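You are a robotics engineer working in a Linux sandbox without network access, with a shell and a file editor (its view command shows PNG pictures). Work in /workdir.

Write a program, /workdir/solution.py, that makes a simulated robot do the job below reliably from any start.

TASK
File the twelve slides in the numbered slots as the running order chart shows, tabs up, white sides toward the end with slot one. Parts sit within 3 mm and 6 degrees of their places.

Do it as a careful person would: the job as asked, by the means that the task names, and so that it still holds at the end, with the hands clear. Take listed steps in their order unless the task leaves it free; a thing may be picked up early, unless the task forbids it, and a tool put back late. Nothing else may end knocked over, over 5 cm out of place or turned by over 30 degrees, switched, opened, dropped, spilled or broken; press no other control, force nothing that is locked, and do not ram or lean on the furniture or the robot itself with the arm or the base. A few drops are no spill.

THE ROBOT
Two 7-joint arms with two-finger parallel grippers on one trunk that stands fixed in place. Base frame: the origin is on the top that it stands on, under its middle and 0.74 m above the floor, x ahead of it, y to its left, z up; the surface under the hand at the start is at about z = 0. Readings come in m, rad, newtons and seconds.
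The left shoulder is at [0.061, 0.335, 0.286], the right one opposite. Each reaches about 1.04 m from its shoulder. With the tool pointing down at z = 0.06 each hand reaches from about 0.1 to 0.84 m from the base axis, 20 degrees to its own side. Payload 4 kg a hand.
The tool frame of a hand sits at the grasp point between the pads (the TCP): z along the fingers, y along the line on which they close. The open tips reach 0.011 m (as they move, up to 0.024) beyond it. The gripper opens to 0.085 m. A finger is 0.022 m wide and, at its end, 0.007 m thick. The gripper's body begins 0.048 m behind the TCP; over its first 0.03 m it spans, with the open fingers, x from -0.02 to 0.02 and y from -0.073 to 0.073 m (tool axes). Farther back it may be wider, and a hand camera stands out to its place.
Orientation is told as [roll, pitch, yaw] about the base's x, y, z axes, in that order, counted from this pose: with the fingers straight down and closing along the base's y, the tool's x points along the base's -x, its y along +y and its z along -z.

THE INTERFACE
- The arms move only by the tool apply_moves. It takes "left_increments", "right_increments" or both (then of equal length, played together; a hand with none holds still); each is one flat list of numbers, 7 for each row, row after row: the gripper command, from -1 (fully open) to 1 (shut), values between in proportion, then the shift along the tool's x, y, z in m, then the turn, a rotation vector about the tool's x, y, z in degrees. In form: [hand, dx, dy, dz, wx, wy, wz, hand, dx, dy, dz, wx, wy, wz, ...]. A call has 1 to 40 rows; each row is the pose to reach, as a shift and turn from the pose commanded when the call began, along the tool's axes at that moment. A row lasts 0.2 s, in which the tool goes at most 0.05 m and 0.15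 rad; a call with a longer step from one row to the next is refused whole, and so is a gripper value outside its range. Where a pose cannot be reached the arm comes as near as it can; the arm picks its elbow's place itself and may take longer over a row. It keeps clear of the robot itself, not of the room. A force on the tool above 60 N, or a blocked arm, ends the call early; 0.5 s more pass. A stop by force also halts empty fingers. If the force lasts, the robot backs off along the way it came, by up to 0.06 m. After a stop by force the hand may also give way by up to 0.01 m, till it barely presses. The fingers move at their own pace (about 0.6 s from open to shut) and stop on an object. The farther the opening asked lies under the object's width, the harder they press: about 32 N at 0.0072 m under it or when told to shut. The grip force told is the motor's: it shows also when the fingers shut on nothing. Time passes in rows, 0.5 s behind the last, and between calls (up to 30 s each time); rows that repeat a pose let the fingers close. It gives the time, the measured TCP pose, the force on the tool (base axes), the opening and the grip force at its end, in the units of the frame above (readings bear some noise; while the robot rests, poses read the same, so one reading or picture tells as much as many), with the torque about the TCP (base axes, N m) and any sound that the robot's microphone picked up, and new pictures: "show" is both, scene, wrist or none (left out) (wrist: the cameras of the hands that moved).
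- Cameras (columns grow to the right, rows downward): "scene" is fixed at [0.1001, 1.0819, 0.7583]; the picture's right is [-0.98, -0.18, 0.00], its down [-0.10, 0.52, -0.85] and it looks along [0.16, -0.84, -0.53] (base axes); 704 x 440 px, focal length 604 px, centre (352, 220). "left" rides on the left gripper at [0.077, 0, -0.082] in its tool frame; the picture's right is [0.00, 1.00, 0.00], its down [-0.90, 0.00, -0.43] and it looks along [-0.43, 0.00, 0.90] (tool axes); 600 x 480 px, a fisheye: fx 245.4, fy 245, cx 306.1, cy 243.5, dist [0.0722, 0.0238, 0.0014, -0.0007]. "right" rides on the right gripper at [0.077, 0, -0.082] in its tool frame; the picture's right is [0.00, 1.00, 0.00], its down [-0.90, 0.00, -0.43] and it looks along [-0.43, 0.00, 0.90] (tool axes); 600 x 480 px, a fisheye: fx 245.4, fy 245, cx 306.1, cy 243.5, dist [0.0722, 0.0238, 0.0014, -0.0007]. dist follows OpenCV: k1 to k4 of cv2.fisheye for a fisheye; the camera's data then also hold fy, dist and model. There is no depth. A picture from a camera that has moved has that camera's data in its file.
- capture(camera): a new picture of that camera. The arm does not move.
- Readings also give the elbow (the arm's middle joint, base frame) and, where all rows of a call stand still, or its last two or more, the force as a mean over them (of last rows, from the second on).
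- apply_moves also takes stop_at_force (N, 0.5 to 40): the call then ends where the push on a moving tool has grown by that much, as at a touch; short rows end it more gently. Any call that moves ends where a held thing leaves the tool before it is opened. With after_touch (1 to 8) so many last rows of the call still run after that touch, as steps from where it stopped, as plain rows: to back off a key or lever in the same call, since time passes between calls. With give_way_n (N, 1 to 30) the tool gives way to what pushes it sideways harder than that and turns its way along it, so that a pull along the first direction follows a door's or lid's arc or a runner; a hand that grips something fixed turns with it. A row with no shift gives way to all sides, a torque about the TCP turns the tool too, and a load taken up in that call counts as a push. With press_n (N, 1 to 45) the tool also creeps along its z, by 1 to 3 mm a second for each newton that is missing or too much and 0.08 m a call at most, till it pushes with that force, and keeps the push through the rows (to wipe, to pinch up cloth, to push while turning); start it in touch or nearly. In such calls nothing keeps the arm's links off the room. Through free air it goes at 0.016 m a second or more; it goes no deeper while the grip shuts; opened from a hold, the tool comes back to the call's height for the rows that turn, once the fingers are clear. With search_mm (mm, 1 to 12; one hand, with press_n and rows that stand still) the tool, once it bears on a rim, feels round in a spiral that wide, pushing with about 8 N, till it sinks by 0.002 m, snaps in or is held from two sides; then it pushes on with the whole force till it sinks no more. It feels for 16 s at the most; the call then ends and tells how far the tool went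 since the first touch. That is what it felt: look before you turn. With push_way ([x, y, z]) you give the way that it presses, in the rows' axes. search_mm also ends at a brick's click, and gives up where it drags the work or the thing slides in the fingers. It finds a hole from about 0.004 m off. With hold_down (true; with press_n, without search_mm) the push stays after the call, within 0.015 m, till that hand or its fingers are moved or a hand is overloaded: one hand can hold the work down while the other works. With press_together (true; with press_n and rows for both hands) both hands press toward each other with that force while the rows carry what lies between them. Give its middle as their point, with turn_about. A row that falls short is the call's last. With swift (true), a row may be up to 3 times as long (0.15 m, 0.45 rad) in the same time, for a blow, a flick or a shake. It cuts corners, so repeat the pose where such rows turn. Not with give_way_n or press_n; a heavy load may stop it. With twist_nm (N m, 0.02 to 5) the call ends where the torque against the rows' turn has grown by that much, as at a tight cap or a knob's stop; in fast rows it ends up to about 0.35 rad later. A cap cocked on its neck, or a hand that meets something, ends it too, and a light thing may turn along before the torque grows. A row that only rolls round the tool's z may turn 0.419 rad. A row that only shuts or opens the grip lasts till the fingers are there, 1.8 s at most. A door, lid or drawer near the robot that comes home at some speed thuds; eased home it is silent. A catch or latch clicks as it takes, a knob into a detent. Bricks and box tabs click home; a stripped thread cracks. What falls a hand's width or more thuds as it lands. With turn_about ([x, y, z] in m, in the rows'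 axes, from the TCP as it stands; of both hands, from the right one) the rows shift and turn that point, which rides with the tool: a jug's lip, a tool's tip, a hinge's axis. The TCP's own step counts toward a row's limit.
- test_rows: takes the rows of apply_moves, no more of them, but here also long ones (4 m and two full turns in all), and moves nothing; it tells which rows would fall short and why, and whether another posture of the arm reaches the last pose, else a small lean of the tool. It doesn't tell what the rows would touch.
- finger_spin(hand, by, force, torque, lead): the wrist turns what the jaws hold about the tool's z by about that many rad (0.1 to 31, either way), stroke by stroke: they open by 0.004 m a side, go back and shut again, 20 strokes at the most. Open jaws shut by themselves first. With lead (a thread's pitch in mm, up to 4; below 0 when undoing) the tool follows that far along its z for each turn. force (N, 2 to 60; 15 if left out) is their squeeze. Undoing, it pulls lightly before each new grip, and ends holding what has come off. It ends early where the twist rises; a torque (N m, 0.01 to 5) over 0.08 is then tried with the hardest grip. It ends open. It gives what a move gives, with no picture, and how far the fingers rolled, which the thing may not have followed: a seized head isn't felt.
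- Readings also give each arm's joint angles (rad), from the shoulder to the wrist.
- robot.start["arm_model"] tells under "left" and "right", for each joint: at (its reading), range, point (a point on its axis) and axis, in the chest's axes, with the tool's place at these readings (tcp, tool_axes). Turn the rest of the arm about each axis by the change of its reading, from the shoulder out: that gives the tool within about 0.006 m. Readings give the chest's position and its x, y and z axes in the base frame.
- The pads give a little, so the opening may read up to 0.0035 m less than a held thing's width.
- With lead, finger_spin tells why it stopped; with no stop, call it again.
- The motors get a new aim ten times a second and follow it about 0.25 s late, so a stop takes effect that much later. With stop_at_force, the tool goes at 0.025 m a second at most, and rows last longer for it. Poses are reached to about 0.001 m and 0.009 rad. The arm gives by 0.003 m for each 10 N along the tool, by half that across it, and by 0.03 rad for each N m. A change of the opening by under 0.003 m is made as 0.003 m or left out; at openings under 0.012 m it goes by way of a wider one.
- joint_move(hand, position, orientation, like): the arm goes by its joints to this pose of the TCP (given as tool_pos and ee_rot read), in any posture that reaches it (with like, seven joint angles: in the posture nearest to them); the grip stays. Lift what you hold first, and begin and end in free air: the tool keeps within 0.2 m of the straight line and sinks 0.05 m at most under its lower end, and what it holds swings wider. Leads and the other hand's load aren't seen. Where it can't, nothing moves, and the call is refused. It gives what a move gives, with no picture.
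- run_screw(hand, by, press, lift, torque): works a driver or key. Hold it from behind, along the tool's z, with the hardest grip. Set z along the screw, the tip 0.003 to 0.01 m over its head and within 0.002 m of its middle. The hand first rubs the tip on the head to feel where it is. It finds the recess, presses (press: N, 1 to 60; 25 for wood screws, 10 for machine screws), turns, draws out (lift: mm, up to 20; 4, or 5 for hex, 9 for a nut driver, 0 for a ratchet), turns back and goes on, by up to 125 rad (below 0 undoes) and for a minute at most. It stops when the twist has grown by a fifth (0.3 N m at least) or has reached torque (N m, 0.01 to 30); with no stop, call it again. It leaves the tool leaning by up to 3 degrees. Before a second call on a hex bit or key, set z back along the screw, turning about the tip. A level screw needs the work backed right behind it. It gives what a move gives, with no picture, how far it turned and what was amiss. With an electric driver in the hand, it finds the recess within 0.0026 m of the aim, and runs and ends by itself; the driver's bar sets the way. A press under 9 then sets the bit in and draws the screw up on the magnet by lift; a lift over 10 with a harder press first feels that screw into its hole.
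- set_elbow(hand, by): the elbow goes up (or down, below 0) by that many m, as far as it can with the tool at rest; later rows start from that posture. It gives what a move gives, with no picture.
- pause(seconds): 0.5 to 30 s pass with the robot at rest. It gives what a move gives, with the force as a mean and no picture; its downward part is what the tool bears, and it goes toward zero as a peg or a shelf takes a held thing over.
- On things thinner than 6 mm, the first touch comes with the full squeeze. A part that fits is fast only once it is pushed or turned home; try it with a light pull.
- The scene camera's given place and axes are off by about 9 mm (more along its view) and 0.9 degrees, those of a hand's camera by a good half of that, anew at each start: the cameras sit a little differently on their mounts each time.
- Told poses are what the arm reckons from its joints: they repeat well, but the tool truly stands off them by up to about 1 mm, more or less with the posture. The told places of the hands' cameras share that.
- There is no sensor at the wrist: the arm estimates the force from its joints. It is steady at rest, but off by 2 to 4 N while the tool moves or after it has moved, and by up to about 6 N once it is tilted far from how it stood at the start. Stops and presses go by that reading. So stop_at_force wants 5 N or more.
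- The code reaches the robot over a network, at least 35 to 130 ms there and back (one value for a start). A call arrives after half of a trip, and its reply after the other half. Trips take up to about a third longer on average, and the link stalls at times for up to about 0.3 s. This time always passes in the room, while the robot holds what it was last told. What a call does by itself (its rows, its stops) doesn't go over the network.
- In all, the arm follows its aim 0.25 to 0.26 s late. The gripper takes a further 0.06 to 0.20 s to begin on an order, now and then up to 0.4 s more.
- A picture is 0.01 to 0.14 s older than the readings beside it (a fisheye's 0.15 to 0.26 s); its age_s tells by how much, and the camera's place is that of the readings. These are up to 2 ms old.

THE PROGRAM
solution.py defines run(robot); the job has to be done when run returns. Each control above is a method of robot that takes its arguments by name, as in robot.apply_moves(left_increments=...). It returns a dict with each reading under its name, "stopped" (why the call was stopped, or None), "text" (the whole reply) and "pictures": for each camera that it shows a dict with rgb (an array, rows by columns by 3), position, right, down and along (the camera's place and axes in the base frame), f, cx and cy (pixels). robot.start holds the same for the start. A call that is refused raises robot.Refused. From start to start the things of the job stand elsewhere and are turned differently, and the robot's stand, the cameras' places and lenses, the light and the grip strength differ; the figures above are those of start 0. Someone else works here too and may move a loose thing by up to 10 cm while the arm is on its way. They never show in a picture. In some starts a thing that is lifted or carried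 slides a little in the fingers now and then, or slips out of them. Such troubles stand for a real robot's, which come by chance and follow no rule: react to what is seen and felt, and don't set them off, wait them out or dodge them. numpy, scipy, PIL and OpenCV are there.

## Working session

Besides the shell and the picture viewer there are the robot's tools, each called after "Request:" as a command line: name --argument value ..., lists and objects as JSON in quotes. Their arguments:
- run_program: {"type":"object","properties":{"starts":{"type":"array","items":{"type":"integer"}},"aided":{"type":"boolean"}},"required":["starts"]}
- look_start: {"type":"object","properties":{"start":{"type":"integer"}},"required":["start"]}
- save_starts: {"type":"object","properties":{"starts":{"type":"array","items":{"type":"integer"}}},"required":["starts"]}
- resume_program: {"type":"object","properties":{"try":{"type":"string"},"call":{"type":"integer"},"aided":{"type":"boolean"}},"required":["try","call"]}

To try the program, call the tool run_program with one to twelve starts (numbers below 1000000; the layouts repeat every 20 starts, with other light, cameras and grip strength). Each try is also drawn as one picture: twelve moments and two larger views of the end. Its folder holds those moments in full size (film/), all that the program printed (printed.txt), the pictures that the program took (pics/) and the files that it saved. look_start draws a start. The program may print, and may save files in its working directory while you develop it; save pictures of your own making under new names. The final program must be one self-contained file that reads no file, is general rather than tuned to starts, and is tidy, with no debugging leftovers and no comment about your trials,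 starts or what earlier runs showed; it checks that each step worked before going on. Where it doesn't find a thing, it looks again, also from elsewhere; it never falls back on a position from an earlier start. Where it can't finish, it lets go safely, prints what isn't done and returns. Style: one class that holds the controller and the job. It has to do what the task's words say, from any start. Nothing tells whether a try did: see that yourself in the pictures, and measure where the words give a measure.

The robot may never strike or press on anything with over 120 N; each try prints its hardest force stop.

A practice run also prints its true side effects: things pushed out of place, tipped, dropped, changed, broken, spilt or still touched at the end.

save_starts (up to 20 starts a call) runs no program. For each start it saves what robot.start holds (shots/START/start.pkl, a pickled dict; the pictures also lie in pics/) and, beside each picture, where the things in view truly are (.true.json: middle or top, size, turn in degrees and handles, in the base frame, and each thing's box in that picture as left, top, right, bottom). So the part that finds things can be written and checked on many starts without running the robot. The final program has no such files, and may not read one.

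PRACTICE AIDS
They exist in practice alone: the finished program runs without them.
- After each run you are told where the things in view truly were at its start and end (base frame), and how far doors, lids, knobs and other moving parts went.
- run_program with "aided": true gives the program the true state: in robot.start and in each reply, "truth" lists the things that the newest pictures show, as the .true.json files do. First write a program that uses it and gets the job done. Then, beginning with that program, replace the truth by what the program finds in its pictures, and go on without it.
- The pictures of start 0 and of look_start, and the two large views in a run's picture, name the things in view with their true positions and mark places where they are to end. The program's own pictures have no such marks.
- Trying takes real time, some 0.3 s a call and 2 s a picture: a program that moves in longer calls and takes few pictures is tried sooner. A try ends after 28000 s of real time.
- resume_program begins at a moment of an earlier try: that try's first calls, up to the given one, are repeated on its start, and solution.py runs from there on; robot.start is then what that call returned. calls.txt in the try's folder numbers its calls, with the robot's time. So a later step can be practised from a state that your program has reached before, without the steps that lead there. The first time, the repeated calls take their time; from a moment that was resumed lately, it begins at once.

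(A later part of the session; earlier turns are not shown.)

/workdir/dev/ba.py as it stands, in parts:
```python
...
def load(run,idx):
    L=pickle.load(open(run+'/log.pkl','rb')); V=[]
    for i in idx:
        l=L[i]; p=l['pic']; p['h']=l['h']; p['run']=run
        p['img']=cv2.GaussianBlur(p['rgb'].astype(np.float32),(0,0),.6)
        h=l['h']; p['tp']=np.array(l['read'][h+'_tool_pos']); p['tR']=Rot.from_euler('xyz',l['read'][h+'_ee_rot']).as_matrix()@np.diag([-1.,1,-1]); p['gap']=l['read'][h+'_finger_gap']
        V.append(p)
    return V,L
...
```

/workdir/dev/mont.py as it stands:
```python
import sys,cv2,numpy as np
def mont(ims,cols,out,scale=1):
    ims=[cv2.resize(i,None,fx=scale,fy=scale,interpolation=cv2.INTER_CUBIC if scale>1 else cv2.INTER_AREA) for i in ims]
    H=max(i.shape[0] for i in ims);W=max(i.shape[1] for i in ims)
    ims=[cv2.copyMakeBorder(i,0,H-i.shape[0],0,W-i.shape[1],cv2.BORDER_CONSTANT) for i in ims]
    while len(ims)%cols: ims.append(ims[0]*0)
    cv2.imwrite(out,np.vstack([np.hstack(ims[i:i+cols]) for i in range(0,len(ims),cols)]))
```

```bash
cd /workdir/dev; sed -n 270,530p p3_job.py
```

```text
        self.lift(hand, 0.025, 0.005)
        self.lift(hand, HOVER - 0.025)
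        view = self.look(hand)
        self.track(view, spot.holder)
        if self.seated(view, slide).score < 0.4:
            self.note_loose(slide, self.place(slide))

    # ------------------------------------------------------------ fallen slides

    def views_round(self, centre):
        """Views from above a point and then from rings round it, each with the point that it is aimed at."""
        first = self.outward_yaw(self.nearest_hands(centre)[0], centre)
        for radius, spins in ((0.06, [0]), (0.16, [135, -135, 45, -45]), (0.3, range(-160, 180, 45)), (0.13, [90, 0, -90])):
            for yaw in first + rad(spins):
                aside = min(radius, 0.16)
                target = centre + apply(turn(Z, yaw), [aside - radius, 0, 0])
                hand = self.nearest_hands(target)[0]
                self.call_up(hand)
                self.opening[hand] = FULL_OPENING
                view = self.view_of(hand, target, apply(turn(Z, yaw), [-aside, 0, 0.3 - aside / 2]), yaw)
                if view:
                    yield view, target

    def search(self, slide):
        """Find the pose of a slide that is in no known slot; a doubtful find stands only if no better one turns up."""
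        def fresh(guess):
            return sum(norm(guess.pose[:3, 3] - place) < 0.015 for place in inspected) < 2

        boxes, views, finds, inspected = self.solids(), [], [], []
        others = [part for other in self.slides if other.holder for part in carried(self.place(other), [SLIDE_BOX])]
        ruled_out = self.body + carried(self.chart.pose, CHART.solids) + others
        seats = [(self.place(spot), spot.holder.model.perch) for spot in self.free_spots(range(len(FILE.slots)))]
        for view, target in self.views_round(slide.lies[:3, 3] * [1, 1, 0]):
            views = [view] + views[:3]
            poses = coarse_faces(view, ruled_out, slide.face, target, 0.24, 10)
            poses += slot_guesses(view, boxes, slide.face, seats, 3)
            guesses = list(filter(fresh, ranked_guesses(views, boxes, slide.face, poses)))
            if guesses and guesses[0].evidence > 1.0:
                inspected.append(guesses[0].pose[:3, 3])
                finds.append(self.inspect(slide, guesses, view))
                if finds[-1].evidence > 1.45:
                    return finds[-1].pose
        finds = [find for find in finds if find.evidence > 1.15]
        if not finds:
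            raise RuntimeError(f"slide {slide.number + 1} could not be found")
        return max(finds, key=lambda find: find.evidence - norm(find.pose[:2, 3] - slide.lies[:2, 3])).pose

    def inspect(self, slide, guesses, view):
        """Look closely from three sides at the best of a view's guesses of a slide's pose, and improve it."""
        centre = guesses[0].pose[:3, 3]
        normal = guesses[0].pose[:3, 0] * (-1 if shows_white(view, guesses[0].pose) else 1)
        hand = self.nearest_hands(centre)[0]
        self.call_up(hand)
        facing = np.arctan2(-normal[1], -normal[0]) if normal[2] < 0.9 else self.outward_yaw(hand, centre)
        squarely = np.clip(np.degrees(np.arcsin(normal[2])), 35, 75)
        views = [view]
        for spin, slope in rad([(35, 55), (0, squarely), (-35, 55)]):
            offset = apply(turn(Z, facing + spin) @ turn(Y, slope), -0.2 * X)
            views += filter(None, [self.view_of(hand, centre, offset, facing + spin)])
        for holder in self.holders_near(centre):
            self.track(views[-1], holder)
        poses = [guess.pose for guess in guesses if norm(guess.pose[:3, 3] - centre) < 0.04]
        best, second, third, *_ = ranked_guesses(views, self.solids(), slide.face, poses[:12] + quarter_turns(poses[0])[1:])
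        return ranked_guesses(views, self.solids(), slide.face, quarter_turns(best.pose) + [second.pose, third.pose])[0]

    def holders_near(self, point):
        return [holder for holder in self.racks + [self.file]
                if clearance(point, carried(holder.pose, holder.model.solids)) < 0.06]

    def upright_ways(self, slide):
        """Each hand and upright grasp for a fallen slide, with the slots that it can be put in by them."""
        spots = list(self.destinations(slide))
        ways = [Record(hand=hand, grasp=grasp, spots=[spot for spot in spots if self.can_put(hand, slide, inv(grasp.pose), spot)])
                for hand, grasp in product(HANDS, LOOSE_GRASPS) if grasp.upright]
        for way in ways:
            way.cost = min((self.strain(way.hand, self.place(spot) @ way.grasp.pose) for spot in way.spots), default=0)
        return [way for way in ways if way.spots]

    def picking_cost(self, slide, pose, way):
        """How hard it is to pick up a slide at this pose in this way; infinite if it can't be done."""
        pick, width = pose @ way.grasp.pose, way.grasp.width
        if (pick[2, 2] > -0.4 or abs(pick[2, 1]) > 0.7 or not self.attainable(way.hand, pick, 0.004)
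                or self.over_clutter(pick) or self.finger_room(shift(z=0.003) @ pick, slide, width) < 0):
            return np.inf
        room = self.finger_room(shift(z=0.009) @ pick, slide, width)
        cost = way.cost + way.grasp.cost + self.strain(way.hand, pick) + max(0.006 - room, 0) / 0.001
        return cost + (0 if way.spots else 4 + 4 * pick[2, 2]) if room > 0.002 else np.inf

    def recover(self, slide):
        """Find a slide that got away; unless it stands in a slot, pick it up or else draw it into the open."""
        pose = slide.lies = self.search(slide)
        for spot in self.free_spots(range(len(FILE.slots))):
            step = step_between(self.place(spot), pose)
            if norm(step[:3]) < 0.005 and norm(step[3:]) < rad(12):
                return self.note_put(slide, spot)
        if pose[2, 3] < 0.006 and abs(pose[2, 0]) > 0.97:
            pose = shift(*pose[:2, 3], SLIDE_FACE) @ self.flat(pose[2, 0], np.arctan2(pose[1, 1], pose[0, 1]))
        ways = self.upright_ways(slide) + [Record(hand=hand, grasp=grasp, spots=[], cost=7)
                                           for hand, grasp in product(HANDS, LOOSE_GRASPS)]
        costs = np.array([self.picking_cost(slide, pose, way) for way in ways])
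        for way in [ways[k] for k in costs.argsort()[:30] if costs[k] < np.inf]:
            hand, pick = way.hand, pose @ way.grasp.pose
            if any(norm(step_between(pick, tried)) < 0.02 for tried in slide.failed):
                continue
            self.call_up(hand)
            onward = [self.place(spot) @ way.grasp.pose for spot in way.spots[:3]] or [None]
            if any(self.can_follow(hand, pick, inv(way.grasp.pose), put) for put in onward):
                return self.pick_up(slide, hand, pose, way.grasp)
        self.drag(slide, pose)

    @staticmethod
    def flat(up, yaw):
        """The turn of a slide that lies with its dark side up (above zero) or down, and its y at the yaw."""
        return turn(Z, yaw - np.pi / 2) @ turn(Y, -np.sign(up) * np.pi / 2)

    def pick_up(self, slide, hand, pose, grasp):
        """Come down square to the closing line, and grip with the fingertips on what is beneath."""
        pick = pose @ grasp.pose
        away = Z - pick[2, 1] * pick[:3, 1]
        self.opening[hand] = grasp.width + 0.01
        if self.travel(hand, shift(*0.045 * away) @ pick) and self.feel_to(hand, shift(*0.012 * away) @ pick, 0.005):
            self.feel_to(hand, shift(*-0.001 * away) @ pick, 0.003)
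        if not (self.at(hand, pick, 0.006, 0.05) and self.grip(hand, slide, pose, grasp.width)):
            slide.failed.append(pick)
        self.lift(hand, 0.04, 0.008)

    def drags(self, slide, pose):
        """Hands, poses of their shut fingertips on a slide, and shifts that draw it into the open; best first."""
        def free(move):
            swept = [apply(pose, SLIDE_OUTLINE) + 0.003 * Z + part * move for part in np.linspace(0.1, 1, 10)]
            return clearance(np.array(swept), self.solids()).min() > -0.001

        lengths = (0.07, 0.03) if pose[2, 3] < 0.005 else (0.03, 0.015)       # what it lies on may come along
        moves = [apply(turn(Z, way), length * X) for way, length in product(rad(np.arange(0, 360, 15)), lengths)]
        moves = sorted(filter(free, moves), key=lambda move: -clearance(pose[:3, 3] + move, self.bulk()))
        for move, lean, yaw, hand in product(moves[:12], rad([0, 15, -15, 30, -30, 45, -45]),
                                             rad(np.arange(0, 360, 15)), self.nearest_hands(pose[:3, 3])):
            press = turn(Z, yaw) @ turn(Y, lean) @ POINT_DOWN
            press[:3, 3] = pose[:3, 3] + SLIDE_FACE * Z - apply(press, [-np.sign(lean) * PAD_WIDTH / 2, 0, TIP + 0.003])
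            if all(self.attainable(hand, along, 0) and self.finger_room(shift(z=0.003) @ along, slide, 0) > 0
                   and not self.over_clutter(along) for along in (shift(*part * move) @ press for part in (0, 0.5, 1))):
                yield hand, press, move

    def drag(self, slide, pose):
        """Press the shut fingertips on a slide that can't be gripped where it lies, and draw it away."""
        for _, (hand, press, move) in zip(range(25), self.drags(slide, pose)):
            self.call_up(hand)
            if not any(norm(step_between(press, tried)) < 0.02 for tried in slide.failed) and self.can_follow(hand, press):
                slide.failed.append(press)
                self.opening[hand] = 0.0
                if self.travel(hand, shift(z=0.03) @ press) and not self.feel_to(hand, shift(z=-0.006) @ press):
                    start = self.aimed[hand]
                    self.play(hand, self.line(start, shift(*move) @ start, 0.004), press_n=TOUCH_FORCE + 2,
                              push_way=(-start[2, :3]).tolist())
                    slide.lies = shift(*move) @ pose
                self.lift(hand, 0.04, 0.008)
                self.opening[hand] = FULL_OPENING
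                for holder in self.holders_near(pose[:3, 3]):
                    self.relocate(holder, hand)
                return
        raise RuntimeError(f"slide {slide.number + 1} has fallen where it can't be picked up")

    def resting_places(self):
        """Flat poses on the bare table, nearest first, from which the held slide can be set upright."""
        slide = self.held.slide
        ways = [way for way in self.upright_ways(slide) if way.cost + way.grasp.cost < 6]
        points = grid(np.arange(0.1, 0.6, 0.04), np.arange(-0.56, 0.57, 0.04), SLIDE_FACE)
        points = points[(clearance(points, self.bulk()) > 0.06)
                        & (norm(points[:, None] - self.clutter, axis=2).min(1, initial=1) > 0.06)]
        points = points[np.argsort(norm(points - self.tool(self.held.hand)[:3, 3], axis=1))]
        for limit, count in ((3.5, 25), (7, len(points))):
            for point, up, yaw in product(points[:count], (1, -1), rad(np.arange(0, 360, 30))):
                pose = shift(*point) @ self.flat(up, yaw)
                put = self.laying_pose(pose)
                if put is not None and any(self.picking_cost(slide, pose, way) < limit for way in ways):
                    yield pose, put

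    def laying_pose(self, rest):
        """The tool's pose from which the held slide settles or tips over into the flat pose; else None."""
        hand, hold = self.held.hand, self.held.pose
        for tilt in rad([0, 30, -30, 55, -55]):
            put = rest @ inv(hold) @ shift(*hold[:3, 3]) @ turn(Y, tilt) @ shift(*-hold[:3, 3])
            parts = np.vstack([FINGERTIPS, apply(hold, SLIDE_CORNERS)])
            put = shift(z=0.0005 - apply(put, parts)[:, 2].min()) @ put
            if put[2, 2] < -0.6 and self.attainable(hand, put) and not self.over_clutter(put):
                return put
        return None

    def lay_down(self):
        """Lay the held slide on the table, turned so that the next grasp can set it upright.

        False if there is no place for that.
        """
        hand, slide = self.held.hand, self.held.slide
        for _, (rest, put) in zip(range(15), self.resting_places()):
            if any(norm(step_between(rest, tried)) < 0.1 for tried in slide.failed):
                continue
            if self.can_follow(hand, put, self.held.pose):
                slide.failed.append(rest)
                if self.travel(hand, shift(z=0.025) @ put):
                    self.feel_to(hand, put)
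                    self.set_fingers(hand, self.held.width + 0.013)
                    self.note_loose(slide, rest)
                    self.lift(hand, 0.03, 0.01)
                return True
        return False

    def let_go(self):
        """Lay down a slide that is still held, or at least lower it onto what is beneath."""
        if self.gripping():
            self.lay_down()
        if self.gripping():
            hand = self.held.hand
            self.feel_to(hand, shift(z=0.02 - self.tool(hand)[2, 3]) @ self.tool(hand))
            self.set_fingers(hand, self.held.width + 0.013)
            self.lift(hand, 0.08)
        self.held = None

    # ------------------------------------------------------------ the job

    def file_slide(self, slide):
        for _ in range(24):
            if self.held and not self.gripping():
                print(f"Slide {slide.number + 1} slipped out of the fingers; looking for it.")
                self.note_loose(slide, self.tool(self.held.hand) @ self.held.pose)
            if self.held:
                self.deliver()
            elif slide.holder is None:
                self.recover(slide)
            elif self.filed(slide):
                return
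            else:
                self.fetch(slide, *self.plan(slide))
        raise RuntimeError(f"slide {slide.number + 1} would not go into its slot")

    def run(self):
        try:
            self.survey()
            for slide in self.slides:
                self.file_slide(slide)
            print("All twelve slides are filed.")
        except (RuntimeError, self.robot.Refused) as trouble:
            left = [slide.number + 1 for slide in self.slides if not self.filed(slide)]
            print(f"The job is not done: {trouble}. Slides not filed: {left or 'all'}.")
        finally:
            self.let_go()
            for hand in HANDS:
                self.park(hand)


def run(robot):
    SlideFiler(robot).run()
```

```bash
cd /workdir/dev; ls ../runs | tail -30; ls -la ../runs/021_82 | head -20; cat tail.py; cat x_drop.py; cat i3.py; cat ev.sh; cat replay.py
```

```text
016_start43
016_start44
016_start45
016_start46
016_start47
016_start49
016_start50
017_start41
017_start52
017_start53
017_start54
017_start55
017_start56
018_start101
018_start108
019_start61
019_start63
019_start66
019_start67
019_start69
019_start74
020_start70
020_start71
020_start72
021_start80
021_start82
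021_start84
021_start85
021_start88
021_start97


# ---- development recorder
import pickle as _pk, time as _tm, traceback as _tb
class _Rec:
    def __init__(s, r):
        s.r = r; s.Refused = r.Refused; s.start = r.start; s.log = [('start', None, s.strip(r.start))]
    def strip(s, o):
        o = dict(o)
        if o.get('pictures'):
            o['pictures'] = {c: {**p, 'rgb': cv2.imencode('.png', np.asarray(p['rgb']))[1]} for c, p in o['pictures'].items()}
        return o
    def __getattr__(s, n):
        def f(**k):
            try: o = getattr(s.r, n)(**k)
            except s.Refused as e:
                print('   REFUSED', n, str(e)[:200]); s.log.append((n, k, None)); raise
            s.log.append((n, k, s.strip(o)))
            if n == 'test_rows' and 'short' in o['text']: print('   test:', o['text'][o['text'].find('('):][:100])
            if n == 'joint_move': print('   joint_move', k['hand'])
            if o.get('stopped'): print('   [%d] stop:' % (len(s.log) - 1), o['stopped'][:110])
            if n == 'apply_moves' and any(w in o['text'] for w in ('sound', 'thud', 'click', 'heard')): print('   SOUND', [l for l in o['text'].split('\n') if any(w in l for w in ('sound', 'thud', 'click', 'heard'))])
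            return o
        return f
_fit_pose = fit_pose
def fit_pose(view, model, pose, *a, **k):
    f = _fit_pose(view, model, pose, *a, **k)
    d = step_between(pose, f.pose)
    if _VERB: print('   fit #%s %s pin %.2f sh %.2f n %d d %s %s' % (getattr(view, 'no', '?'), model.name, f.pinned, f.share, len(f.matches.points) if f.matches else 0, np.round(d[:3] * 1000, 1), np.round(np.degrees(d[3:]), 1)))
    if hasattr(view, 'fits'): view.fits.append((model, f))
    return f
_VERB = True
class _Dev(SlideFiler):
    views = []
    def look(s, hand, picture=None):
        v = super().look(hand, picture); v.no = len(s.robot.log) - 1; v.fits = []; s.views.append(v)
        if not getattr(s.robot, 'replay', False) and len(s.views) > 40: s.views.pop(0)
        return v
    def calibrate(s, hand, thing, sightings):
        ok = super().calibrate(hand, thing, sightings); d = step_between(np.eye(4), s.mount[hand])
        print('  CAL', hand, ok, len(sightings), np.round(d[:3] * 1000, 1), np.round(np.degrees(d[3:]), 2), np.round(thing.pose[:2, 3], 4), round(np.degrees(heading(thing.pose)) - 90, 1)); return ok
    def survey(s):
        global _VERB
        _VERB = False; super().survey(); _VERB = True
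        print('  ORDER', [(s.racks[1] is k.holder) * 6 + k.slot for k in s.slides], 'OK' if [(s.racks[1] is k.holder) * 6 + k.slot for k in s.slides] == [7, 0, 10, 4, 2, 11, 3, 9, 1, 8, 5, 6] else 'DIFFERENT', 'flipped', [k.number for k in s.slides if k.facing[0, 0] < 0])
    def measure_hold(s, view):
        global _VERB
        p = s.held.pose; n = len(view.fits); _VERB = False; ok = super().measure_hold(view); _VERB = True; d = step_between(p, s.held.pose)
        r = resemblance(view, s.blockers(view, without=s.held.slide), s.held.slide.face, view.tool @ s.held.pose)[0][0]
        print('   hold #%d ok %d sh %.2f best %.2f d %s %s' % (view.no, ok, view.fits[-1][1].share if ok else 0, r, np.round(d[:3] * 1000, 1), np.round(np.degrees(d[3:]), 1))); return ok
    def seated(s, view, slide):
        r = super().seated(view, slide); print('   seat #%d %.2f lean %.0f' % (view.no, r.score, np.degrees(step_between(s.place(slide), r.pose)[4]))); return r
    def true(s, slide):
        name = 'lightning rainbow sunset moon lighthouse mountain oak sailboat dunes barn bridge sunflower'.split()[slide.number] + ' slide'
        for _, _, o in s.robot.log[::-1][:6]:
            for t in (o or {}).get('truth') or []:
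                if t['name'] == name: return 'true %s yaw %s tilt %s z %s' % (t['centre'], t['yaw'], t['tilt'], t['foot_top_z'])
    def search(s, slide):
        global _VERB
        t = _tm.process_time(); _VERB = False; p = super().search(slide); _VERB = True
        print('  FOUND call', len(s.robot.log), np.round(p[:3, 3], 4), 'n', np.round(p[:3, 0], 2), 'up', np.round(p[:3, 2], 2), s.true(slide), 'cpu %.0f' % (_tm.process_time() - t)); return p
    def inspect(s, slide, guesses, view):
        f = super().inspect(slide, guesses, view)
        print('   inspect #%d guess %.2f %s -> %.2f %s' % (view.no, guesses[0].evidence, np.round(guesses[0].pose[:3, 3], 3), f.evidence, np.round(f.pose[:3, 3], 3))); return f
    def drag(s, slide, pose):
        n = len(s.robot.log); super().drag(slide, pose); print('  DRAG call', n, 'to', np.round(slide.lies[:3, 3], 3))
    def pick_up(s, slide, hand, pose, grasp):
        g = grasp.pose; pick = pose @ g; n = len(s.robot.log); super().pick_up(slide, hand, pose, grasp)
        print('  PICK call', n, hand, 'tool tilt', round(np.degrees(np.arccos(-pick[2, 2]))), 'z in slide', np.round(g[:3, 2], 2), 'held', bool(s.held), 'force', s.reading[hand + '_force'], 'gap', s.reading[hand + '_finger_gap'])
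    def lay_down(s):
        n = len(s.robot.log); t = _tm.process_time(); k = s.held.slide; r = super().lay_down(); print('  LAY call', n, r, np.round(k.lies[:3, 3], 3), np.round(k.lies[:3, 2], 2), 'cpu %.0f' % (_tm.process_time() - t)); return r
    def plan(s, slide):
        hand, g = super().plan(slide)
        print('SLIDE', slide.number + 1, 'call', len(s.robot.log), hand, 'white' if g[0, 0] < 0 else 'dark', 'lean', round(np.degrees(np.arcsin(g[0, 2]))), 't', round(s.reading['time'])); return hand, g
    def file_slide(s, slide):
        try: super().file_slide(slide)
        except RuntimeError as e:
            print('  FAIL', slide.number + 1, e, 'call', len(s.robot.log), s.true(slide)); raise
    def insert(s, spot):
        print('  insert', spot.holder.model.name, spot.slot + 1, 'flipped' * int(spot.facing[0, 0] < 0), 'call', len(s.robot.log)); return super().insert(spot)
def run(robot):
    r = _Rec(robot); t = _tm.process_time()
    try:
        j = _Dev(r); j.run()
    except Exception: print(_tb.format_exc())
    finally:
        print('  cpu', round(_tm.process_time() - t, 1), 'calls', len(r.log)); _pk.dump(r.log, open('log.pkl', 'wb'))
        print(' ' * 2500)

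_SEED = 4
_tr = SlideFiler.travel; _st = Record(rng=None, todo=None)
def _travel(s, hand, pose):
    if _st.rng is None:
        _st.rng = np.random.default_rng([_SEED, int(np.asarray(s.robot.start['pictures']['scene']['rgb']).sum())])
        _st.todo = set(_st.rng.choice(12, 5, replace=False).tolist())
    if s.held and s.held.slide.number in _st.todo:
        _st.todo.remove(s.held.slide.number)
        path = s.route(hand, s.tool(hand), pose, s.held.pose)
        path = (s.line(s.aimed[hand], path[0], 0.048) + path[1:] + [pose])[:39]; total = len(path); u = _st.rng.uniform(); n = int(_st.rng.integers(*((1, min(8, total)) if u < .75 else (max(total - 4, 1), total))))
        path = path[:n + 3]; rows = s.rows(hand, path); v = rows[hand + '_increments']
        for i in range(n - 1, len(path)): v[7 * i] = -0.5
        print('  FORCED DROP row', n, 'of', total, 'call', len(s.robot.log)); s.reading = s.robot.apply_moves(**rows); s.aimed[hand] = s.tool(hand); s.set_fingers(hand, 0.065); s.set_fingers(hand, 0.04)
        return False
    return _tr(s, hand, pose)
SlideFiler.travel = _travel
# truth of the held slide against its slot at each look: i3.py RUN name from to
import sys,pickle,numpy as np
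L=pickle.load(open(f'/workdir/runs/{sys.argv[1]}/log.pkl','rb'))
for i in range(int(sys.argv[3]),int(sys.argv[4])):
    n,k,o=L[i]
    if o and o.get('stopped'): print('   stop',i,[o[h+'_force'] for h in('left','right') if h+'_increments' in k],[o[h+'_tool_pos'] for h in('left','right') if h+'_increments' in k])
    if n!='capture': continue
    T=o['truth']; t=[t for t in T if t['name'].startswith(sys.argv[2])][0]; c=np.array(t['centre'])
    R=min([r for r in T if r['name'] in('viewing rack','slide file')],key=lambda r:np.linalg.norm(c[:2]-r['centre'][:2])); a=np.radians(R['yaw']+(90 if 'rack' in R['name'] else 0)); d=c[:2]-R['centre'][:2]
    print(i,R['name'],'x %.1f y %.1f z %.0f'%(1e3*d@[np.cos(a),np.sin(a)],1e3*d@[-np.sin(a),np.cos(a)],1e3*c[2]),'yaw',t['yaw']-R['yaw'],'tilt',t['tilt'],t['foot_top_z'])
#!/bin/bash
# events of runs: ev.sh PREFIX
cd /workdir/runs
for d in $1*; do echo "== $d"; python3 - $d <<'P'
import sys,re
cur='0'; stops=0
for l in open(sys.argv[1]+'/printed.txt'):
    l=l.strip()
    if l.startswith('SLIDE'): cur=l.split()[1]; continue
    m=re.match(r'hold #(\d+) ok (\d) sh (\S+) best (\S+) d \[(.*?)\] \[(.*?)\]',l)
    if m:
        d=list(map(float,m[5].split())); a=list(map(float,m[6].split()))
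        if m[2]=='1' and max(map(abs,d))<8 and max(map(abs,a))<5 and float(m[4])+float(m[3])>1.15: continue
    elif re.match(r'seat #\d+ (0\.[5-9]\d|1.00)',l): continue
    elif l.startswith(('fit #','CAL','insert file','test:','joint_move','cpu')) or 'slipped out' in l or not l or (l.startswith('ORDER') and 'OK flipped []' in l): continue
    l=re.sub(r'stopped in row (\d+) \(\w+ hand\): the (force|held thing).*',r'\2 row \1',l); l=re.sub(r'\[ +','[',re.sub(r' +',' ',l))
    if l.startswith('FORCED'): l='S'+cur+' '+l
    l=re.sub(r' n \[.*?\] up \[.*?\]| z \[.*|force \[.*|z in slide \[.*?\] ','',l)
    if l.startswith(('SOUND','insert rack','LAY','The file is not','The rack is not')) and 'False' not in l or l.startswith('PICK') and 'held True' in l: continue
    m=re.match(r'inspect #\d+ guess \S+ .* -> (\S+)',l)
    if m and float(m[1])>1.45: continue
    m=re.match(r'FOUND call (\d+) \[(.*?)\] true \[(.*?)\] yaw \S+ tilt (\d+)',l)
    if m:
        a=list(map(float,m[2].split())); b=list(map(float,m[3].split(','))); e=max(abs(x-y) for x,y in zip(a,b))
        if e<.0025 and b[2]<.003: continue
        l='FOUND %s [%s] tilt %s err %.0f'%(m[1],m[3],m[4],e*1e3)
    if 'stop: force' in l:
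        stops+=1; print(l.split()[0] if stops<25 else '',end=''); continue
    print(' ',l[:130])
P
done
import pickle,cv2,numpy as np
class Refused(Exception): pass
class Diverged(BaseException): pass
def dec(o):
    if o is None: return None
    o=dict(o)
    if o.get('pictures'): o['pictures']={c:{**p,'rgb':cv2.imdecode(p['rgb'],1)} for c,p in o['pictures'].items()}
    return o
class Replay:
    Refused=Refused; replay=True
    def __init__(s,d):
        s.all=pickle.load(open(f'/workdir/runs/{d}/log.pkl','rb')); s.start=dec(s.all[0][2]); s.log=[s.all[0]]
    def __getattr__(s,n):
        def f(**k):
            i=len(s.log)
            if i>=len(s.all): raise Diverged('end')
            if s.all[i][0]!=n: raise Diverged(f'{i}: {n} vs {s.all[i][0]}')
            s.log.append(s.all[i])
            if s.all[i][2] is None: raise Refused()
            return dec(s.all[i][2])
        return fls: cannot access '../runs/021_82': No such file or directory
```

```bash
cd /workdir/dev; ls -la ../runs/021_start82 ../runs/021_start85 ../runs/021_start80| head -50; grep -n -A14 "insert rack" ../runs/021_start82/printed.txt | head -120; grep -n "FOUND\|FAIL" ../runs/021_start80/printed.txt
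```

```text
../runs/021_start80:
total 13996
drwxr-xr-x  4 agent agent     4096 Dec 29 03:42 .
drwxr-xr-x 79 agent agent     4096 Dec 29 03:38 ..
-rw-r--r--  1 agent agent     2107 Jan  1  1970 calls.txt
drwxr-xr-x  2 agent agent     4096 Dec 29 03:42 film
-rw-r--r--  1 agent agent  1715208 Jan  1  1970 film.png
-rw-r--r--  1 agent agent 12481071 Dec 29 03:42 log.pkl
drwxr-xr-x  2 agent agent     4096 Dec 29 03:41 pics
-rw-r--r--  1 agent agent     4182 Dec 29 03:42 printed.txt
-rw-r--r--  1 agent agent    98737 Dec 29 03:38 solution.py

../runs/021_start82:
total 88876
drwxr-xr-x  4 agent agent     4096 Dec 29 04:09 .
drwxr-xr-x 79 agent agent     4096 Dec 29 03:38 ..
-rw-r--r--  1 agent agent    23163 Jan  1  1970 calls.txt
drwxr-xr-x  2 agent agent     4096 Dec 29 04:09 film
-rw-r--r--  1 agent agent  1659852 Jan  1  1970 film.png
-rw-r--r--  1 agent agent 89142280 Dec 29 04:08 log.pkl
drwxr-xr-x  2 agent agent    20480 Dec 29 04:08 pics
-rw-r--r--  1 agent agent    36756 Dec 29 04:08 printed.txt
-rw-r--r--  1 agent agent    98737 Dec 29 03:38 solution.py

../runs/021_start85:
total 62248
drwxr-xr-x  4 agent agent     4096 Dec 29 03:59 .
drwxr-xr-x 79 agent agent     4096 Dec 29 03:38 ..
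-rw-r--r--  1 agent agent    14274 Jan  1  1970 calls.txt
drwxr-xr-x  2 agent agent     4096 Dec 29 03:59 film
-rw-r--r--  1 agent agent  1597134 Jan  1  1970 film.png
-rw-r--r--  1 agent agent 61974900 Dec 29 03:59 log.pkl
drwxr-xr-x  2 agent agent    12288 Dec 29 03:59 pics
-rw-r--r--  1 agent agent    18133 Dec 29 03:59 printed.txt
-rw-r--r--  1 agent agent    98737 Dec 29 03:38 solution.py
30:  insert rack 2 flipped call 134
31-   hold #135 ok 1 sh 0.89 best 0.87 d [1.3 0.6 0.7] [-0.1  0.4 -0.1]
32-   fit #135 rack pin 1.00 sh 1.00 n 99 d [-0.3  2.   0.3] [ 0.2 -0.1  0.1]
33-   hold #138 ok 1 sh 0.96 best 0.86 d [-0.2  0.  -0.3] [-0.1  0.  -0.2]
34-   fit #138 rack pin 1.00 sh 1.00 n 58 d [-0.1  0.  -0.3] [ 0.1  0.  -0.2]
35-   [140] stop: stopped in row 4 (right hand): the force on the tool changed by as much as was asked; the commanded pose now l
36-   hold #143 ok 1 sh 0.92 best 0.86 d [-0.5  0.4 -0.1] [-0.1  0.  -0.2]
37-   fit #143 rack pin 1.00 sh 1.00 n 58 d [-0.2  0.5 -0.5] [ 0.2  0.  -0.1]
38-   [145] stop: stopped in row 4 (right hand): the force on the tool changed by as much as was asked; the commanded pose now l
39-   hold #148 ok 1 sh 1.00 best 0.86 d [-0.  -0.2 -0.2] [-0.  -0.5 -0. ]
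40-   fit #148 rack pin 1.00 sh 1.00 n 58 d [ 0.2 -0.1  0.7] [ 0.1 -0.  -0.2]
41-   [150] stop: stopped in row 4 (right hand): the force on the tool changed by as much as was asked; the commanded pose now l
42-   hold #153 ok 1 sh 0.97 best 0.87 d [ 0.2 -0.3  0.4] [-0.   0.4  0.1]
43-   fit #153 rack pin 1.00 sh 1.00 n 58 d [-0.7  0.3 -0.3] [0.1 0.  0. ]
44-   [155] stop: stopped in row 4 (right hand): the force on the tool changed by as much as was asked; the commanded pose now l
--
150:  insert rack 2 flipped call 410
151-   hold #411 ok 1 sh 0.97 best 0.93 d [0.7 0.4 0.8] [0.4 0.1 0.1]
152-   fit #411 rack pin 1.00 sh 1.00 n 116 d [-1.2  1.   0.2] [-0.1 -0.   0.7]
153-   hold #414 ok 1 sh 0.85 best 0.92 d [0.1 0.  0.2] [0.  0.3 0.1]
154-   fit #414 rack pin 0.94 sh 0.99 n 67 d [-1.2 -0.1  0. ] [-0.  -0.   0.1]
155-   fit #420 rack pin 1.00 sh 1.00 n 108 d [ 0.8 -0.  -0.2] [-0.   0.  -0.1]
156-   seat #420 0.92 lean 0
157-SLIDE 8 call 424 right white lean 0 t 824
158-   fit #425 rack pin 1.00 sh 1.00 n 92 d [ 1.  -1.9  0.5] [ 0.1  0.  -0.5]
159-   seat #425 0.77 lean 0
160-   hold #432 ok 1 sh 1.00 best 0.84 d [0.3 0.6 0.3] [ 0.  -0.   0.4]
161-  insert file 8  call 434
162-   hold #435 ok 1 sh 0.97 best 0.84 d [-1.2 -0.5  0.1] [-0.5  0.2 -0.3]
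163-   fit #435 file pin 0.98 sh 0.99 n 122 d [ 0.  -0.1  0.2] [-0.1 -0.1  0. ]
164-   hold #438 ok 1 sh 0.96 best 0.80 d [ 0.3 -0.2 -0.1] [ 0.1  0.  -0.3]
--
183:  insert rack 2  call 510
184-   hold #511 ok 1 sh 0.89 best 0.89 d [ 1.2 -0.3 -1.1] [0.5 0.1 0.1]
185-   fit #511 rack pin 1.00 sh 1.00 n 72 d [-0.6 -2.1  0.2] [-0.3  0.1 -0. ]
186-   hold #514 ok 1 sh 0.95 best 0.87 d [-0.6 -0.1  0. ] [0.2 0.9 0.1]
187-   fit #514 rack pin 0.93 sh 0.95 n 43 d [ 1.6 -1.9 -0.2] [-0.5 -0.  -0.5]
188-   [516] stop: stopped in row 4 (right hand): the force on the tool changed by as much as was asked; the commanded pose now l
189-   hold #519 ok 1 sh 0.84 best 0.84 d [0.1 0.2 0.2] [ 0.1  0.6 -0. ]
190-   fit #519 rack pin 0.97 sh 0.98 n 47 d [-0.5 -1.9  0.3] [-0.3  0.1 -0.3]
191-   [521] stop: stopped in row 3 (right hand): the force on the tool changed by as much as was asked; the commanded pose now l
192-   hold #524 ok 1 sh 0.96 best 0.79 d [ 0.2 -0.1  0. ] [-0.   0.3 -0. ]
193-   fit #524 rack pin 0.97 sh 0.98 n 46 d [ 0.5 -1.7 -0.3] [-0.2 -0.1 -0.5]
194-   [526] stop: stopped in row 4 (right hand): the force on the tool changed by as much as was asked; the commanded pose now l
195-   hold #529 ok 1 sh 0.98 best 0.73 d [ 0.   0.1 -0.1] [ 0.   0.1 -0. ]
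196-   fit #529 rack pin 1.00 sh 1.00 n 47 d [-0.4 -0.1  0. ] [-0.1 -0.  -0. ]
197-   [531] stop: stopped in row 4 (right hand): the force on the tool changed by as much as was asked; the commanded pose now l
--
204:  insert rack 2  call 545
205-   hold #546 ok 1 sh 0.95 best 0.88 d [ 1.4  0.1 -0. ] [-0.3 -0.5  0.1]
206-   fit #546 rack pin 0.10 sh 0.77 n 61 d [-1.2  0.2 -0. ] [-0.1  0.2  1.2]
207-   fit #546 rack pin 0.95 sh 0.99 n 77 d [-1.   5.9  0.1] [-0.2  0.1  1.3]
208-   hold #549 ok 1 sh 0.99 best 0.87 d [-1.1 -0.  -0.1] [0.2 0.2 0.1]
209-   fit #549 rack pin 0.94 sh 0.95 n 43 d [ 1.2 -2.  -0.1] [-0.3 -0.1 -0.4]
210-   [551] stop: stopped in row 4 (right hand): the force on the tool changed by as much as was asked; the commanded pose now l
211-   hold #554 ok 1 sh 0.98 best 0.81 d [0.2 0.2 0.1] [0.  0.1 0. ]
212-   fit #554 rack pin 1.00 sh 1.00 n 48 d [-0.1 -1.8  0. ] [-0.2 -0.  -0.4]
213-   [556] stop: stopped in row 4 (right hand): the force on the tool changed by as much as was asked; the commanded pose now l
214-   hold #559 ok 1 sh 0.97 best 0.88 d [-0.3 -0.2  0.1] [-0.2 -0.3 -0.1]
215-   fit #559 rack pin 1.00 sh 1.00 n 47 d [-0.1  0.5 -0.1] [0.2 0.  0.2]
216-   [561] stop: stopped in row 4 (right hand): the force on the tool changed by as much as was asked; the commanded pose now l
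217-   hold #564 ok 1 sh 1.00 best 0.88 d [0.1 0.1 0. ] [-0.3 -0.1 -0.2]
218-   fit #564 rack pin 0.97 sh 0.98 n 48 d [ 0.2 -1.8  0. ] [-0.2  0.  -0.4]
--
226:  insert rack 2  call 580
227-   hold #581 ok 1 sh 0.97 best 0.88 d [ 1.3  0.3 -0. ] [-0.2 -0.6  0.1]
228-   fit #581 rack pin 0.06 sh 0.76 n 56 d [-1.3  0.5  0.1] [-0.   0.1  1.2]
229-   fit #581 rack pin 1.00 sh 1.00 n 75 d [-1.1  6.6  0.3] [-0.2  0.1  1.4]
230-   hold #584 ok 1 sh 0.99 best 0.86 d [-0.1  0.3 -0.1] [-0.   0.2 -0. ]
231-   fit #584 rack pin 1.00 sh 1.00 n 43 d [ 1.7 -1.8 -0.6] [-0.4  0.  -0.2]
232-   [586] stop: stopped in row 3 (right hand): the force on the tool changed by as much as was asked; the commanded pose now l
233-   hold #589 ok 1 sh 0.99 best 0.71 d [-0.2  0.2  0.1] [-0.1  0.2 -0.1]
234-   fit #589 rack pin 0.97 sh 0.98 n 46 d [-0.6 -1.8  0.3] [-0.3  0.1 -0.5]
235-   [591] stop: stopped in row 4 (right hand): the force on the tool changed by as much as was asked; the commanded pose now l
236-   hold #594 ok 1 sh 0.85 best 0.85 d [-0.1 -0.7  0.1] [-0.2 -0.1  0.1]
237-   fit #594 rack pin 1.00 sh 1.00 n 47 d [ 0.1 -1.8  0. ] [-0.2  0.  -0.4]
238-   [596] stop: stopped in row 4 (right hand): the force on the tool changed by as much as was asked; the commanded pose now l
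239-   hold #599 ok 1 sh 0.94 best 0.76 d [-0.5 -0.   0.1] [-0.2  0.2  0.2]
240-   fit #599 rack pin 0.97 sh 0.98 n 45 d [ 0.1 -1.5  0.1] [-0.2 -0.  -0.1]
--
248:  insert rack 2  call 615
249-   hold #616 ok 1 sh 0.86 best 0.88 d [ 1.  -0.2 -0.3] [-0.2 -0.7  0.3]
250-   fit #616 rack pin 0.56 sh 0.89 n 65 d [0.6 2.  0.6] [ 0.2 -0.2  1.1]
251-   fit #616 rack pin 1.00 sh 1.00 n 74 d [-0.8  6.9 -0.3] [-0.2  0.1  1.4]
252-   hold #619 ok 1 sh 0.91 best 0.57 d [-0.5  0.1  0.1] [0.1 0.1 0. ]
253-   fit #619 rack pin 1.00 sh 1.00 n 44 d [ 0.7 -2.   0.4] [-0.4  0.1 -0.4]
254-   [621] stop: stopped in row 4 (right hand): the force on the tool changed by as much as was asked; the commanded pose now l
255-   hold #624 ok 1 sh 0.78 best 0.87 d [-0.   0.7  0.4] [-0.1  0.2  0.1]
256-   fit #624 rack pin 0.97 sh 0.98 n 45 d [ 0.7 -0.3  0.2] [-0.2  0.1 -0.4]
257-   [626] stop: stopped in row 4 (right hand): the force on the tool changed by as much as was asked; the commanded pose now l
258-   hold #629 ok 1 sh 0.92 best 0.81 d [-0.4 -0.6  0.1] [-0.1 -0.  -0. ]
259-   fit #629 rack pin 0.97 sh 0.98 n 45 d [ 0.  -2.  -0.1] [-0.3 -0.  -0.1]
260-   [631] stop: stopped in row 4 (right hand): the force on the tool changed by as much as was asked; the commanded pose now l
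261-   hold #634 ok 1 sh 0.96 best 0.71 d [-0.   0.  -0.2] [-0.2 -0.2 -0.1]
262-   fit #634 rack pin 0.94 sh 0.96 n 46 d [-0.1 -1.8  0.1] [-0.2 -0.  -0.3]
--
274:  insert rack 2 flipped call 674
275-   hold #675 ok 1 sh 0.80 best 0.95 d [ 0.8 -0.1 -0.1] [ 1.5 -0.5 -0. ]
276-   fit #675 rack pin 0.06 sh 0.84 n 98 d [-1.3  0.3 -0.6] [-0.1 -0.2  1.7]
277-   fit #675 rack pin 0.06 sh 0.84 n 98 d [-1.1  0.7 -0.7] [-0.1 -0.2  1.8]
278-   fit #675 rack pin 1.00 sh 1.00 n 114 d [-2.6 10.9 -0.2] [-0.1  0.   1.7]
279-   hold #678 ok 1 sh 0.74 best 0.95 d [ 0.2 -0.1  0.2] [ 0.3 -0.1  0.1]
280-   fit #678 rack pin 0.94 sh 0.94 n 68 d [-1.1 -0.   0.1] [-0.  -0.1 -0. ]
281-   fit #684 rack pin 1.00 sh 1.00 n 105 d [ 0.8 -0.2 -0.2] [-0.1 -0.   0. ]
282-   seat #684 0.95 lean 0
283-SLIDE 9 call 688 right white lean 0 t 1289
284-   fit #689 rack pin 1.00 sh 1.00 n 93 d [ 1.3 -1.7  0.3] [-0.1  0.  -0.6]
285-   seat #689 0.58 lean -9
286-   hold #697 ok 1 sh 0.96 best 0.86 d [ 0.2  0.7 -0.4] [0.5 1.6 0.1]
287-  insert file 9  call 699
288-   [699] stop: stopped in row 24 (right hand): the held thing left the tool; the commanded pose is now the measured one
--
294:  insert rack 2  call 722
295-   hold #723 ok 1 sh 0.96 best 0.89 d [ 1.4  0.2 -0.7] [-0.5  0.4  0.3]
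296-   fit #723 rack pin 1.00 sh 1.00 n 72 d [-0.5 -2.4  0. ] [-0.3  0.   0.1]
297-   hold #726 ok 1 sh 0.90 best 0.57 d [-0.6 -0.   0.1] [0. 1. 0.]
298-   fit #726 rack pin 0.94 sh 0.96 n 45 d [ 0.5 -1.9  0.1] [-0.4  0.1 -0.5]
299-   [728] stop: stopped in row 4 (right hand): the force on the tool changed by as much as was asked; the commanded pose now l
300-   hold #731 ok 1 sh 0.95 best 0.88 d [-0.   0.2 -0.3] [ 0.   0.9 -0.2]
301-   fit #731 rack pin 0.94 sh 0.96 n 46 d [ 0.7 -1.8 -0.3] [-0.2 -0.1 -0.4]
24:  FOUND call 101 [0.2288 0.3234 0.0339] n [0.74 0.3  0.6 ] up [-0.4   0.92  0.03] true [0.229, 0.324, 0.037] yaw -156.0 tilt 90 z [0.016, 0.057] cpu 28
25:  FAIL 2 slide 2 has fallen where it can't be picked up call 101 true [0.229, 0.324, 0.037] yaw -156.0 tilt 90 z [0.016, 0.057]
```

```bash
cd /workdir/dev; export OMP_NUM_THREADS=1 OPENBLAS_NUM_THREADS=1; sed -n 20,62p ../runs/021_start82/printed.txt | cut -c1-150; cat pv.py | head -30; python3 - <<'P'
import pickle
L=pickle.load(open('/workdir/runs/021_start82/log.pkl','rb'))
print(L[135][2].keys())
print([ (t['name'],t['centre'],t['yaw']) for t in L[135][2]['truth']])
P
```

```text
  FORCED DROP row 4 of 17 call 82
   SOUND ['heard: thud']
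Slide 2 slipped out of the fingers; looking for it.
   inspect #88 guess 1.28 [0.276 0.262 0.014] -> 1.63 [0.277 0.268 0.001]
  FOUND call 98 [0.2771 0.2683 0.0006] n [-0.05  0.03  1.  ] up [-0.97  0.24 -0.05] true [0.277, 0.268, 0.002] yaw -104.0 tilt 90 z [0.0, 0.003] cpu 1
  PICK call 100 right tool tilt 0 z in slide [-1.  0.  0.] held True force [-1.3, -1.2, 0.3] gap 0.0499
  LAY call 106 True [0.26  0.32  0.002] [ 0.87 -0.5   0.  ] cpu 1
   inspect #115 guess 1.17 [0.265 0.321 0.029] -> 1.69 [0.258 0.32  0.   ]
  FOUND call 125 [0.258  0.3199 0.0004] n [0.03 0.   1.  ] up [ 0.87 -0.49 -0.02] true [0.258, 0.32, 0.002] yaw 61.0 tilt 90 z [0.0, 0.003] cpu 18
  PICK call 127 right tool tilt 46 z in slide [-0.69  0.   -0.72] held True force [-0.1, -2.8, 0.9] gap 0.0499
  insert rack 2 flipped call 134
   hold #135 ok 1 sh 0.89 best 0.87 d [1.3 0.6 0.7] [-0.1  0.4 -0.1]
   fit #135 rack pin 1.00 sh 1.00 n 99 d [-0.3  2.   0.3] [ 0.2 -0.1  0.1]
   hold #138 ok 1 sh 0.96 best 0.86 d [-0.2  0.  -0.3] [-0.1  0.  -0.2]
   fit #138 rack pin 1.00 sh 1.00 n 58 d [-0.1  0.  -0.3] [ 0.1  0.  -0.2]
   [140] stop: stopped in row 4 (right hand): the force on the tool changed by as much as was asked; the commanded pose now l
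   hold #143 ok 1 sh 0.92 best 0.86 d [-0.5  0.4 -0.1] [-0.1  0.  -0.2]
   fit #143 rack pin 1.00 sh 1.00 n 58 d [-0.2  0.5 -0.5] [ 0.2  0.  -0.1]
   [145] stop: stopped in row 4 (right hand): the force on the tool changed by as much as was asked; the commanded pose now l
   hold #148 ok 1 sh 1.00 best 0.86 d [-0.  -0.2 -0.2] [-0.  -0.5 -0. ]
   fit #148 rack pin 1.00 sh 1.00 n 58 d [ 0.2 -0.1  0.7] [ 0.1 -0.  -0.2]
   [150] stop: stopped in row 4 (right hand): the force on the tool changed by as much as was asked; the commanded pose now l
   hold #153 ok 1 sh 0.97 best 0.87 d [ 0.2 -0.3  0.4] [-0.   0.4  0.1]
   fit #153 rack pin 1.00 sh 1.00 n 58 d [-0.7  0.3 -0.3] [0.1 0.  0. ]
   [155] stop: stopped in row 4 (right hand): the force on the tool changed by as much as was asked; the commanded pose now l
   hold #158 ok 1 sh 0.97 best 0.87 d [ 0.2  0.1 -0. ] [-0.1  0.   0. ]
   fit #158 rack pin 1.00 sh 1.00 n 58 d [ 0.4 -0.2  0.2] [ 0.1  0.  -0. ]
   fit #164 rack pin 1.00 sh 1.00 n 96 d [ 0.4 -0.3  0.1] [ 0.1 -0.2  0.4]
   seat #164 0.89 lean 0
SLIDE 2 call 166 right white lean 0 t 337
   fit #167 rack pin 1.00 sh 1.00 n 88 d [-0.4 -2.1 -0.4] [-0. -0.  0.]
   seat #167 0.71 lean 0
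   hold #174 ok 1 sh 0.99 best 0.88 d [-0.1  1.1 -0.3] [ 0.1 -0.1 -0.3]
  insert file 2  call 176
   hold #177 ok 1 sh 0.95 best 0.90 d [-1.  -0.6 -0.3] [-0.4  0.3 -0.4]
   fit #177 file pin 1.00 sh 1.00 n 99 d [-0.9 -0.5 -0.3] [-0.1  0.  -0.6]
   hold #180 ok 1 sh 0.95 best 0.77 d [-0.2 -0.1  0.3] [-0.1 -0.4 -0.1]
   fit #180 file pin 1.00 sh 1.00 n 114 d [-0.  -0.  -0.4] [-0.2 -0.1  0. ]
   fit #186 file pin 1.00 sh 1.00 n 125 d [-0.4 -0.   0.4] [-0.1 -0.1  0. ]
   seat #186 0.83 lean 0
SLIDE 3 call 188 right white lean 0 t 374
   fit #189 rack pin 1.00 sh 1.00 n 90 d [ 0.6  0.1 -0.1] [ 0.  -0.1  0.1]
   seat #189 0.81 lean 0
import sys,pickle,cv2,numpy as np
from mont import mont
L=pickle.load(open(f'/workdir/runs/{sys.argv[1]}/log.pkl','rb')); full=sys.argv[2]=='full'; ims=[]
for n in map(int,sys.argv[2+full:]):
    p=list(L[n][2]['pictures'].values())[0]; im=cv2.imdecode(p['rgb'],1)[...,::-1].copy()
    if not full: im=cv2.resize(im[130:400,170:440],None,fx=2,fy=2,interpolation=cv2.INTER_CUBIC)
    cv2.putText(im,str(n),(5,20),0,.7,(0,255,255),2); ims.append(im)
mont(ims,3,'/tmp/m.png')
dict_keys(['stopped', 'text', 'taken', 'truth', 'pictures'])
[('slide file', [0.163, 0.189, 0.019], 22.0), ('lightning slide', [0.096, 0.174, 0.031], -68.0), ('rainbow slide', [0.35, -0.113, 0.091], 58.0), ('sunset slide', [0.405, -0.144, 0.055], -121.0), ('moon slide', [0.433, 0.366, 0.055], -102.0), ('lighthouse slide', [0.388, 0.459, 0.031], -102.0), ('mountain slide', [0.447, -0.074, 0.055], -121.0), ('oak slide', [0.416, 0.286, 0.055], -102.0), ('sailboat slide', [0.363, -0.215, 0.055], -121.0), ('dunes slide', [0.371, 0.379, 0.031], -102.0), ('barn slide', [0.392, -0.041, 0.031], -121.0), ('bridge slide', [0.451, 0.446, 0.055], -102.0), ('sunflower slide', [0.308, -0.182, 0.031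], -121.0), ('viewing rack', [0.377, -0.128, 0.02], -121.0), ('running order chart', [0.6, 0.083, 0.133], -90.0), ('pen pot', [0.64, -0.4, 0.049], -90.0)]
```

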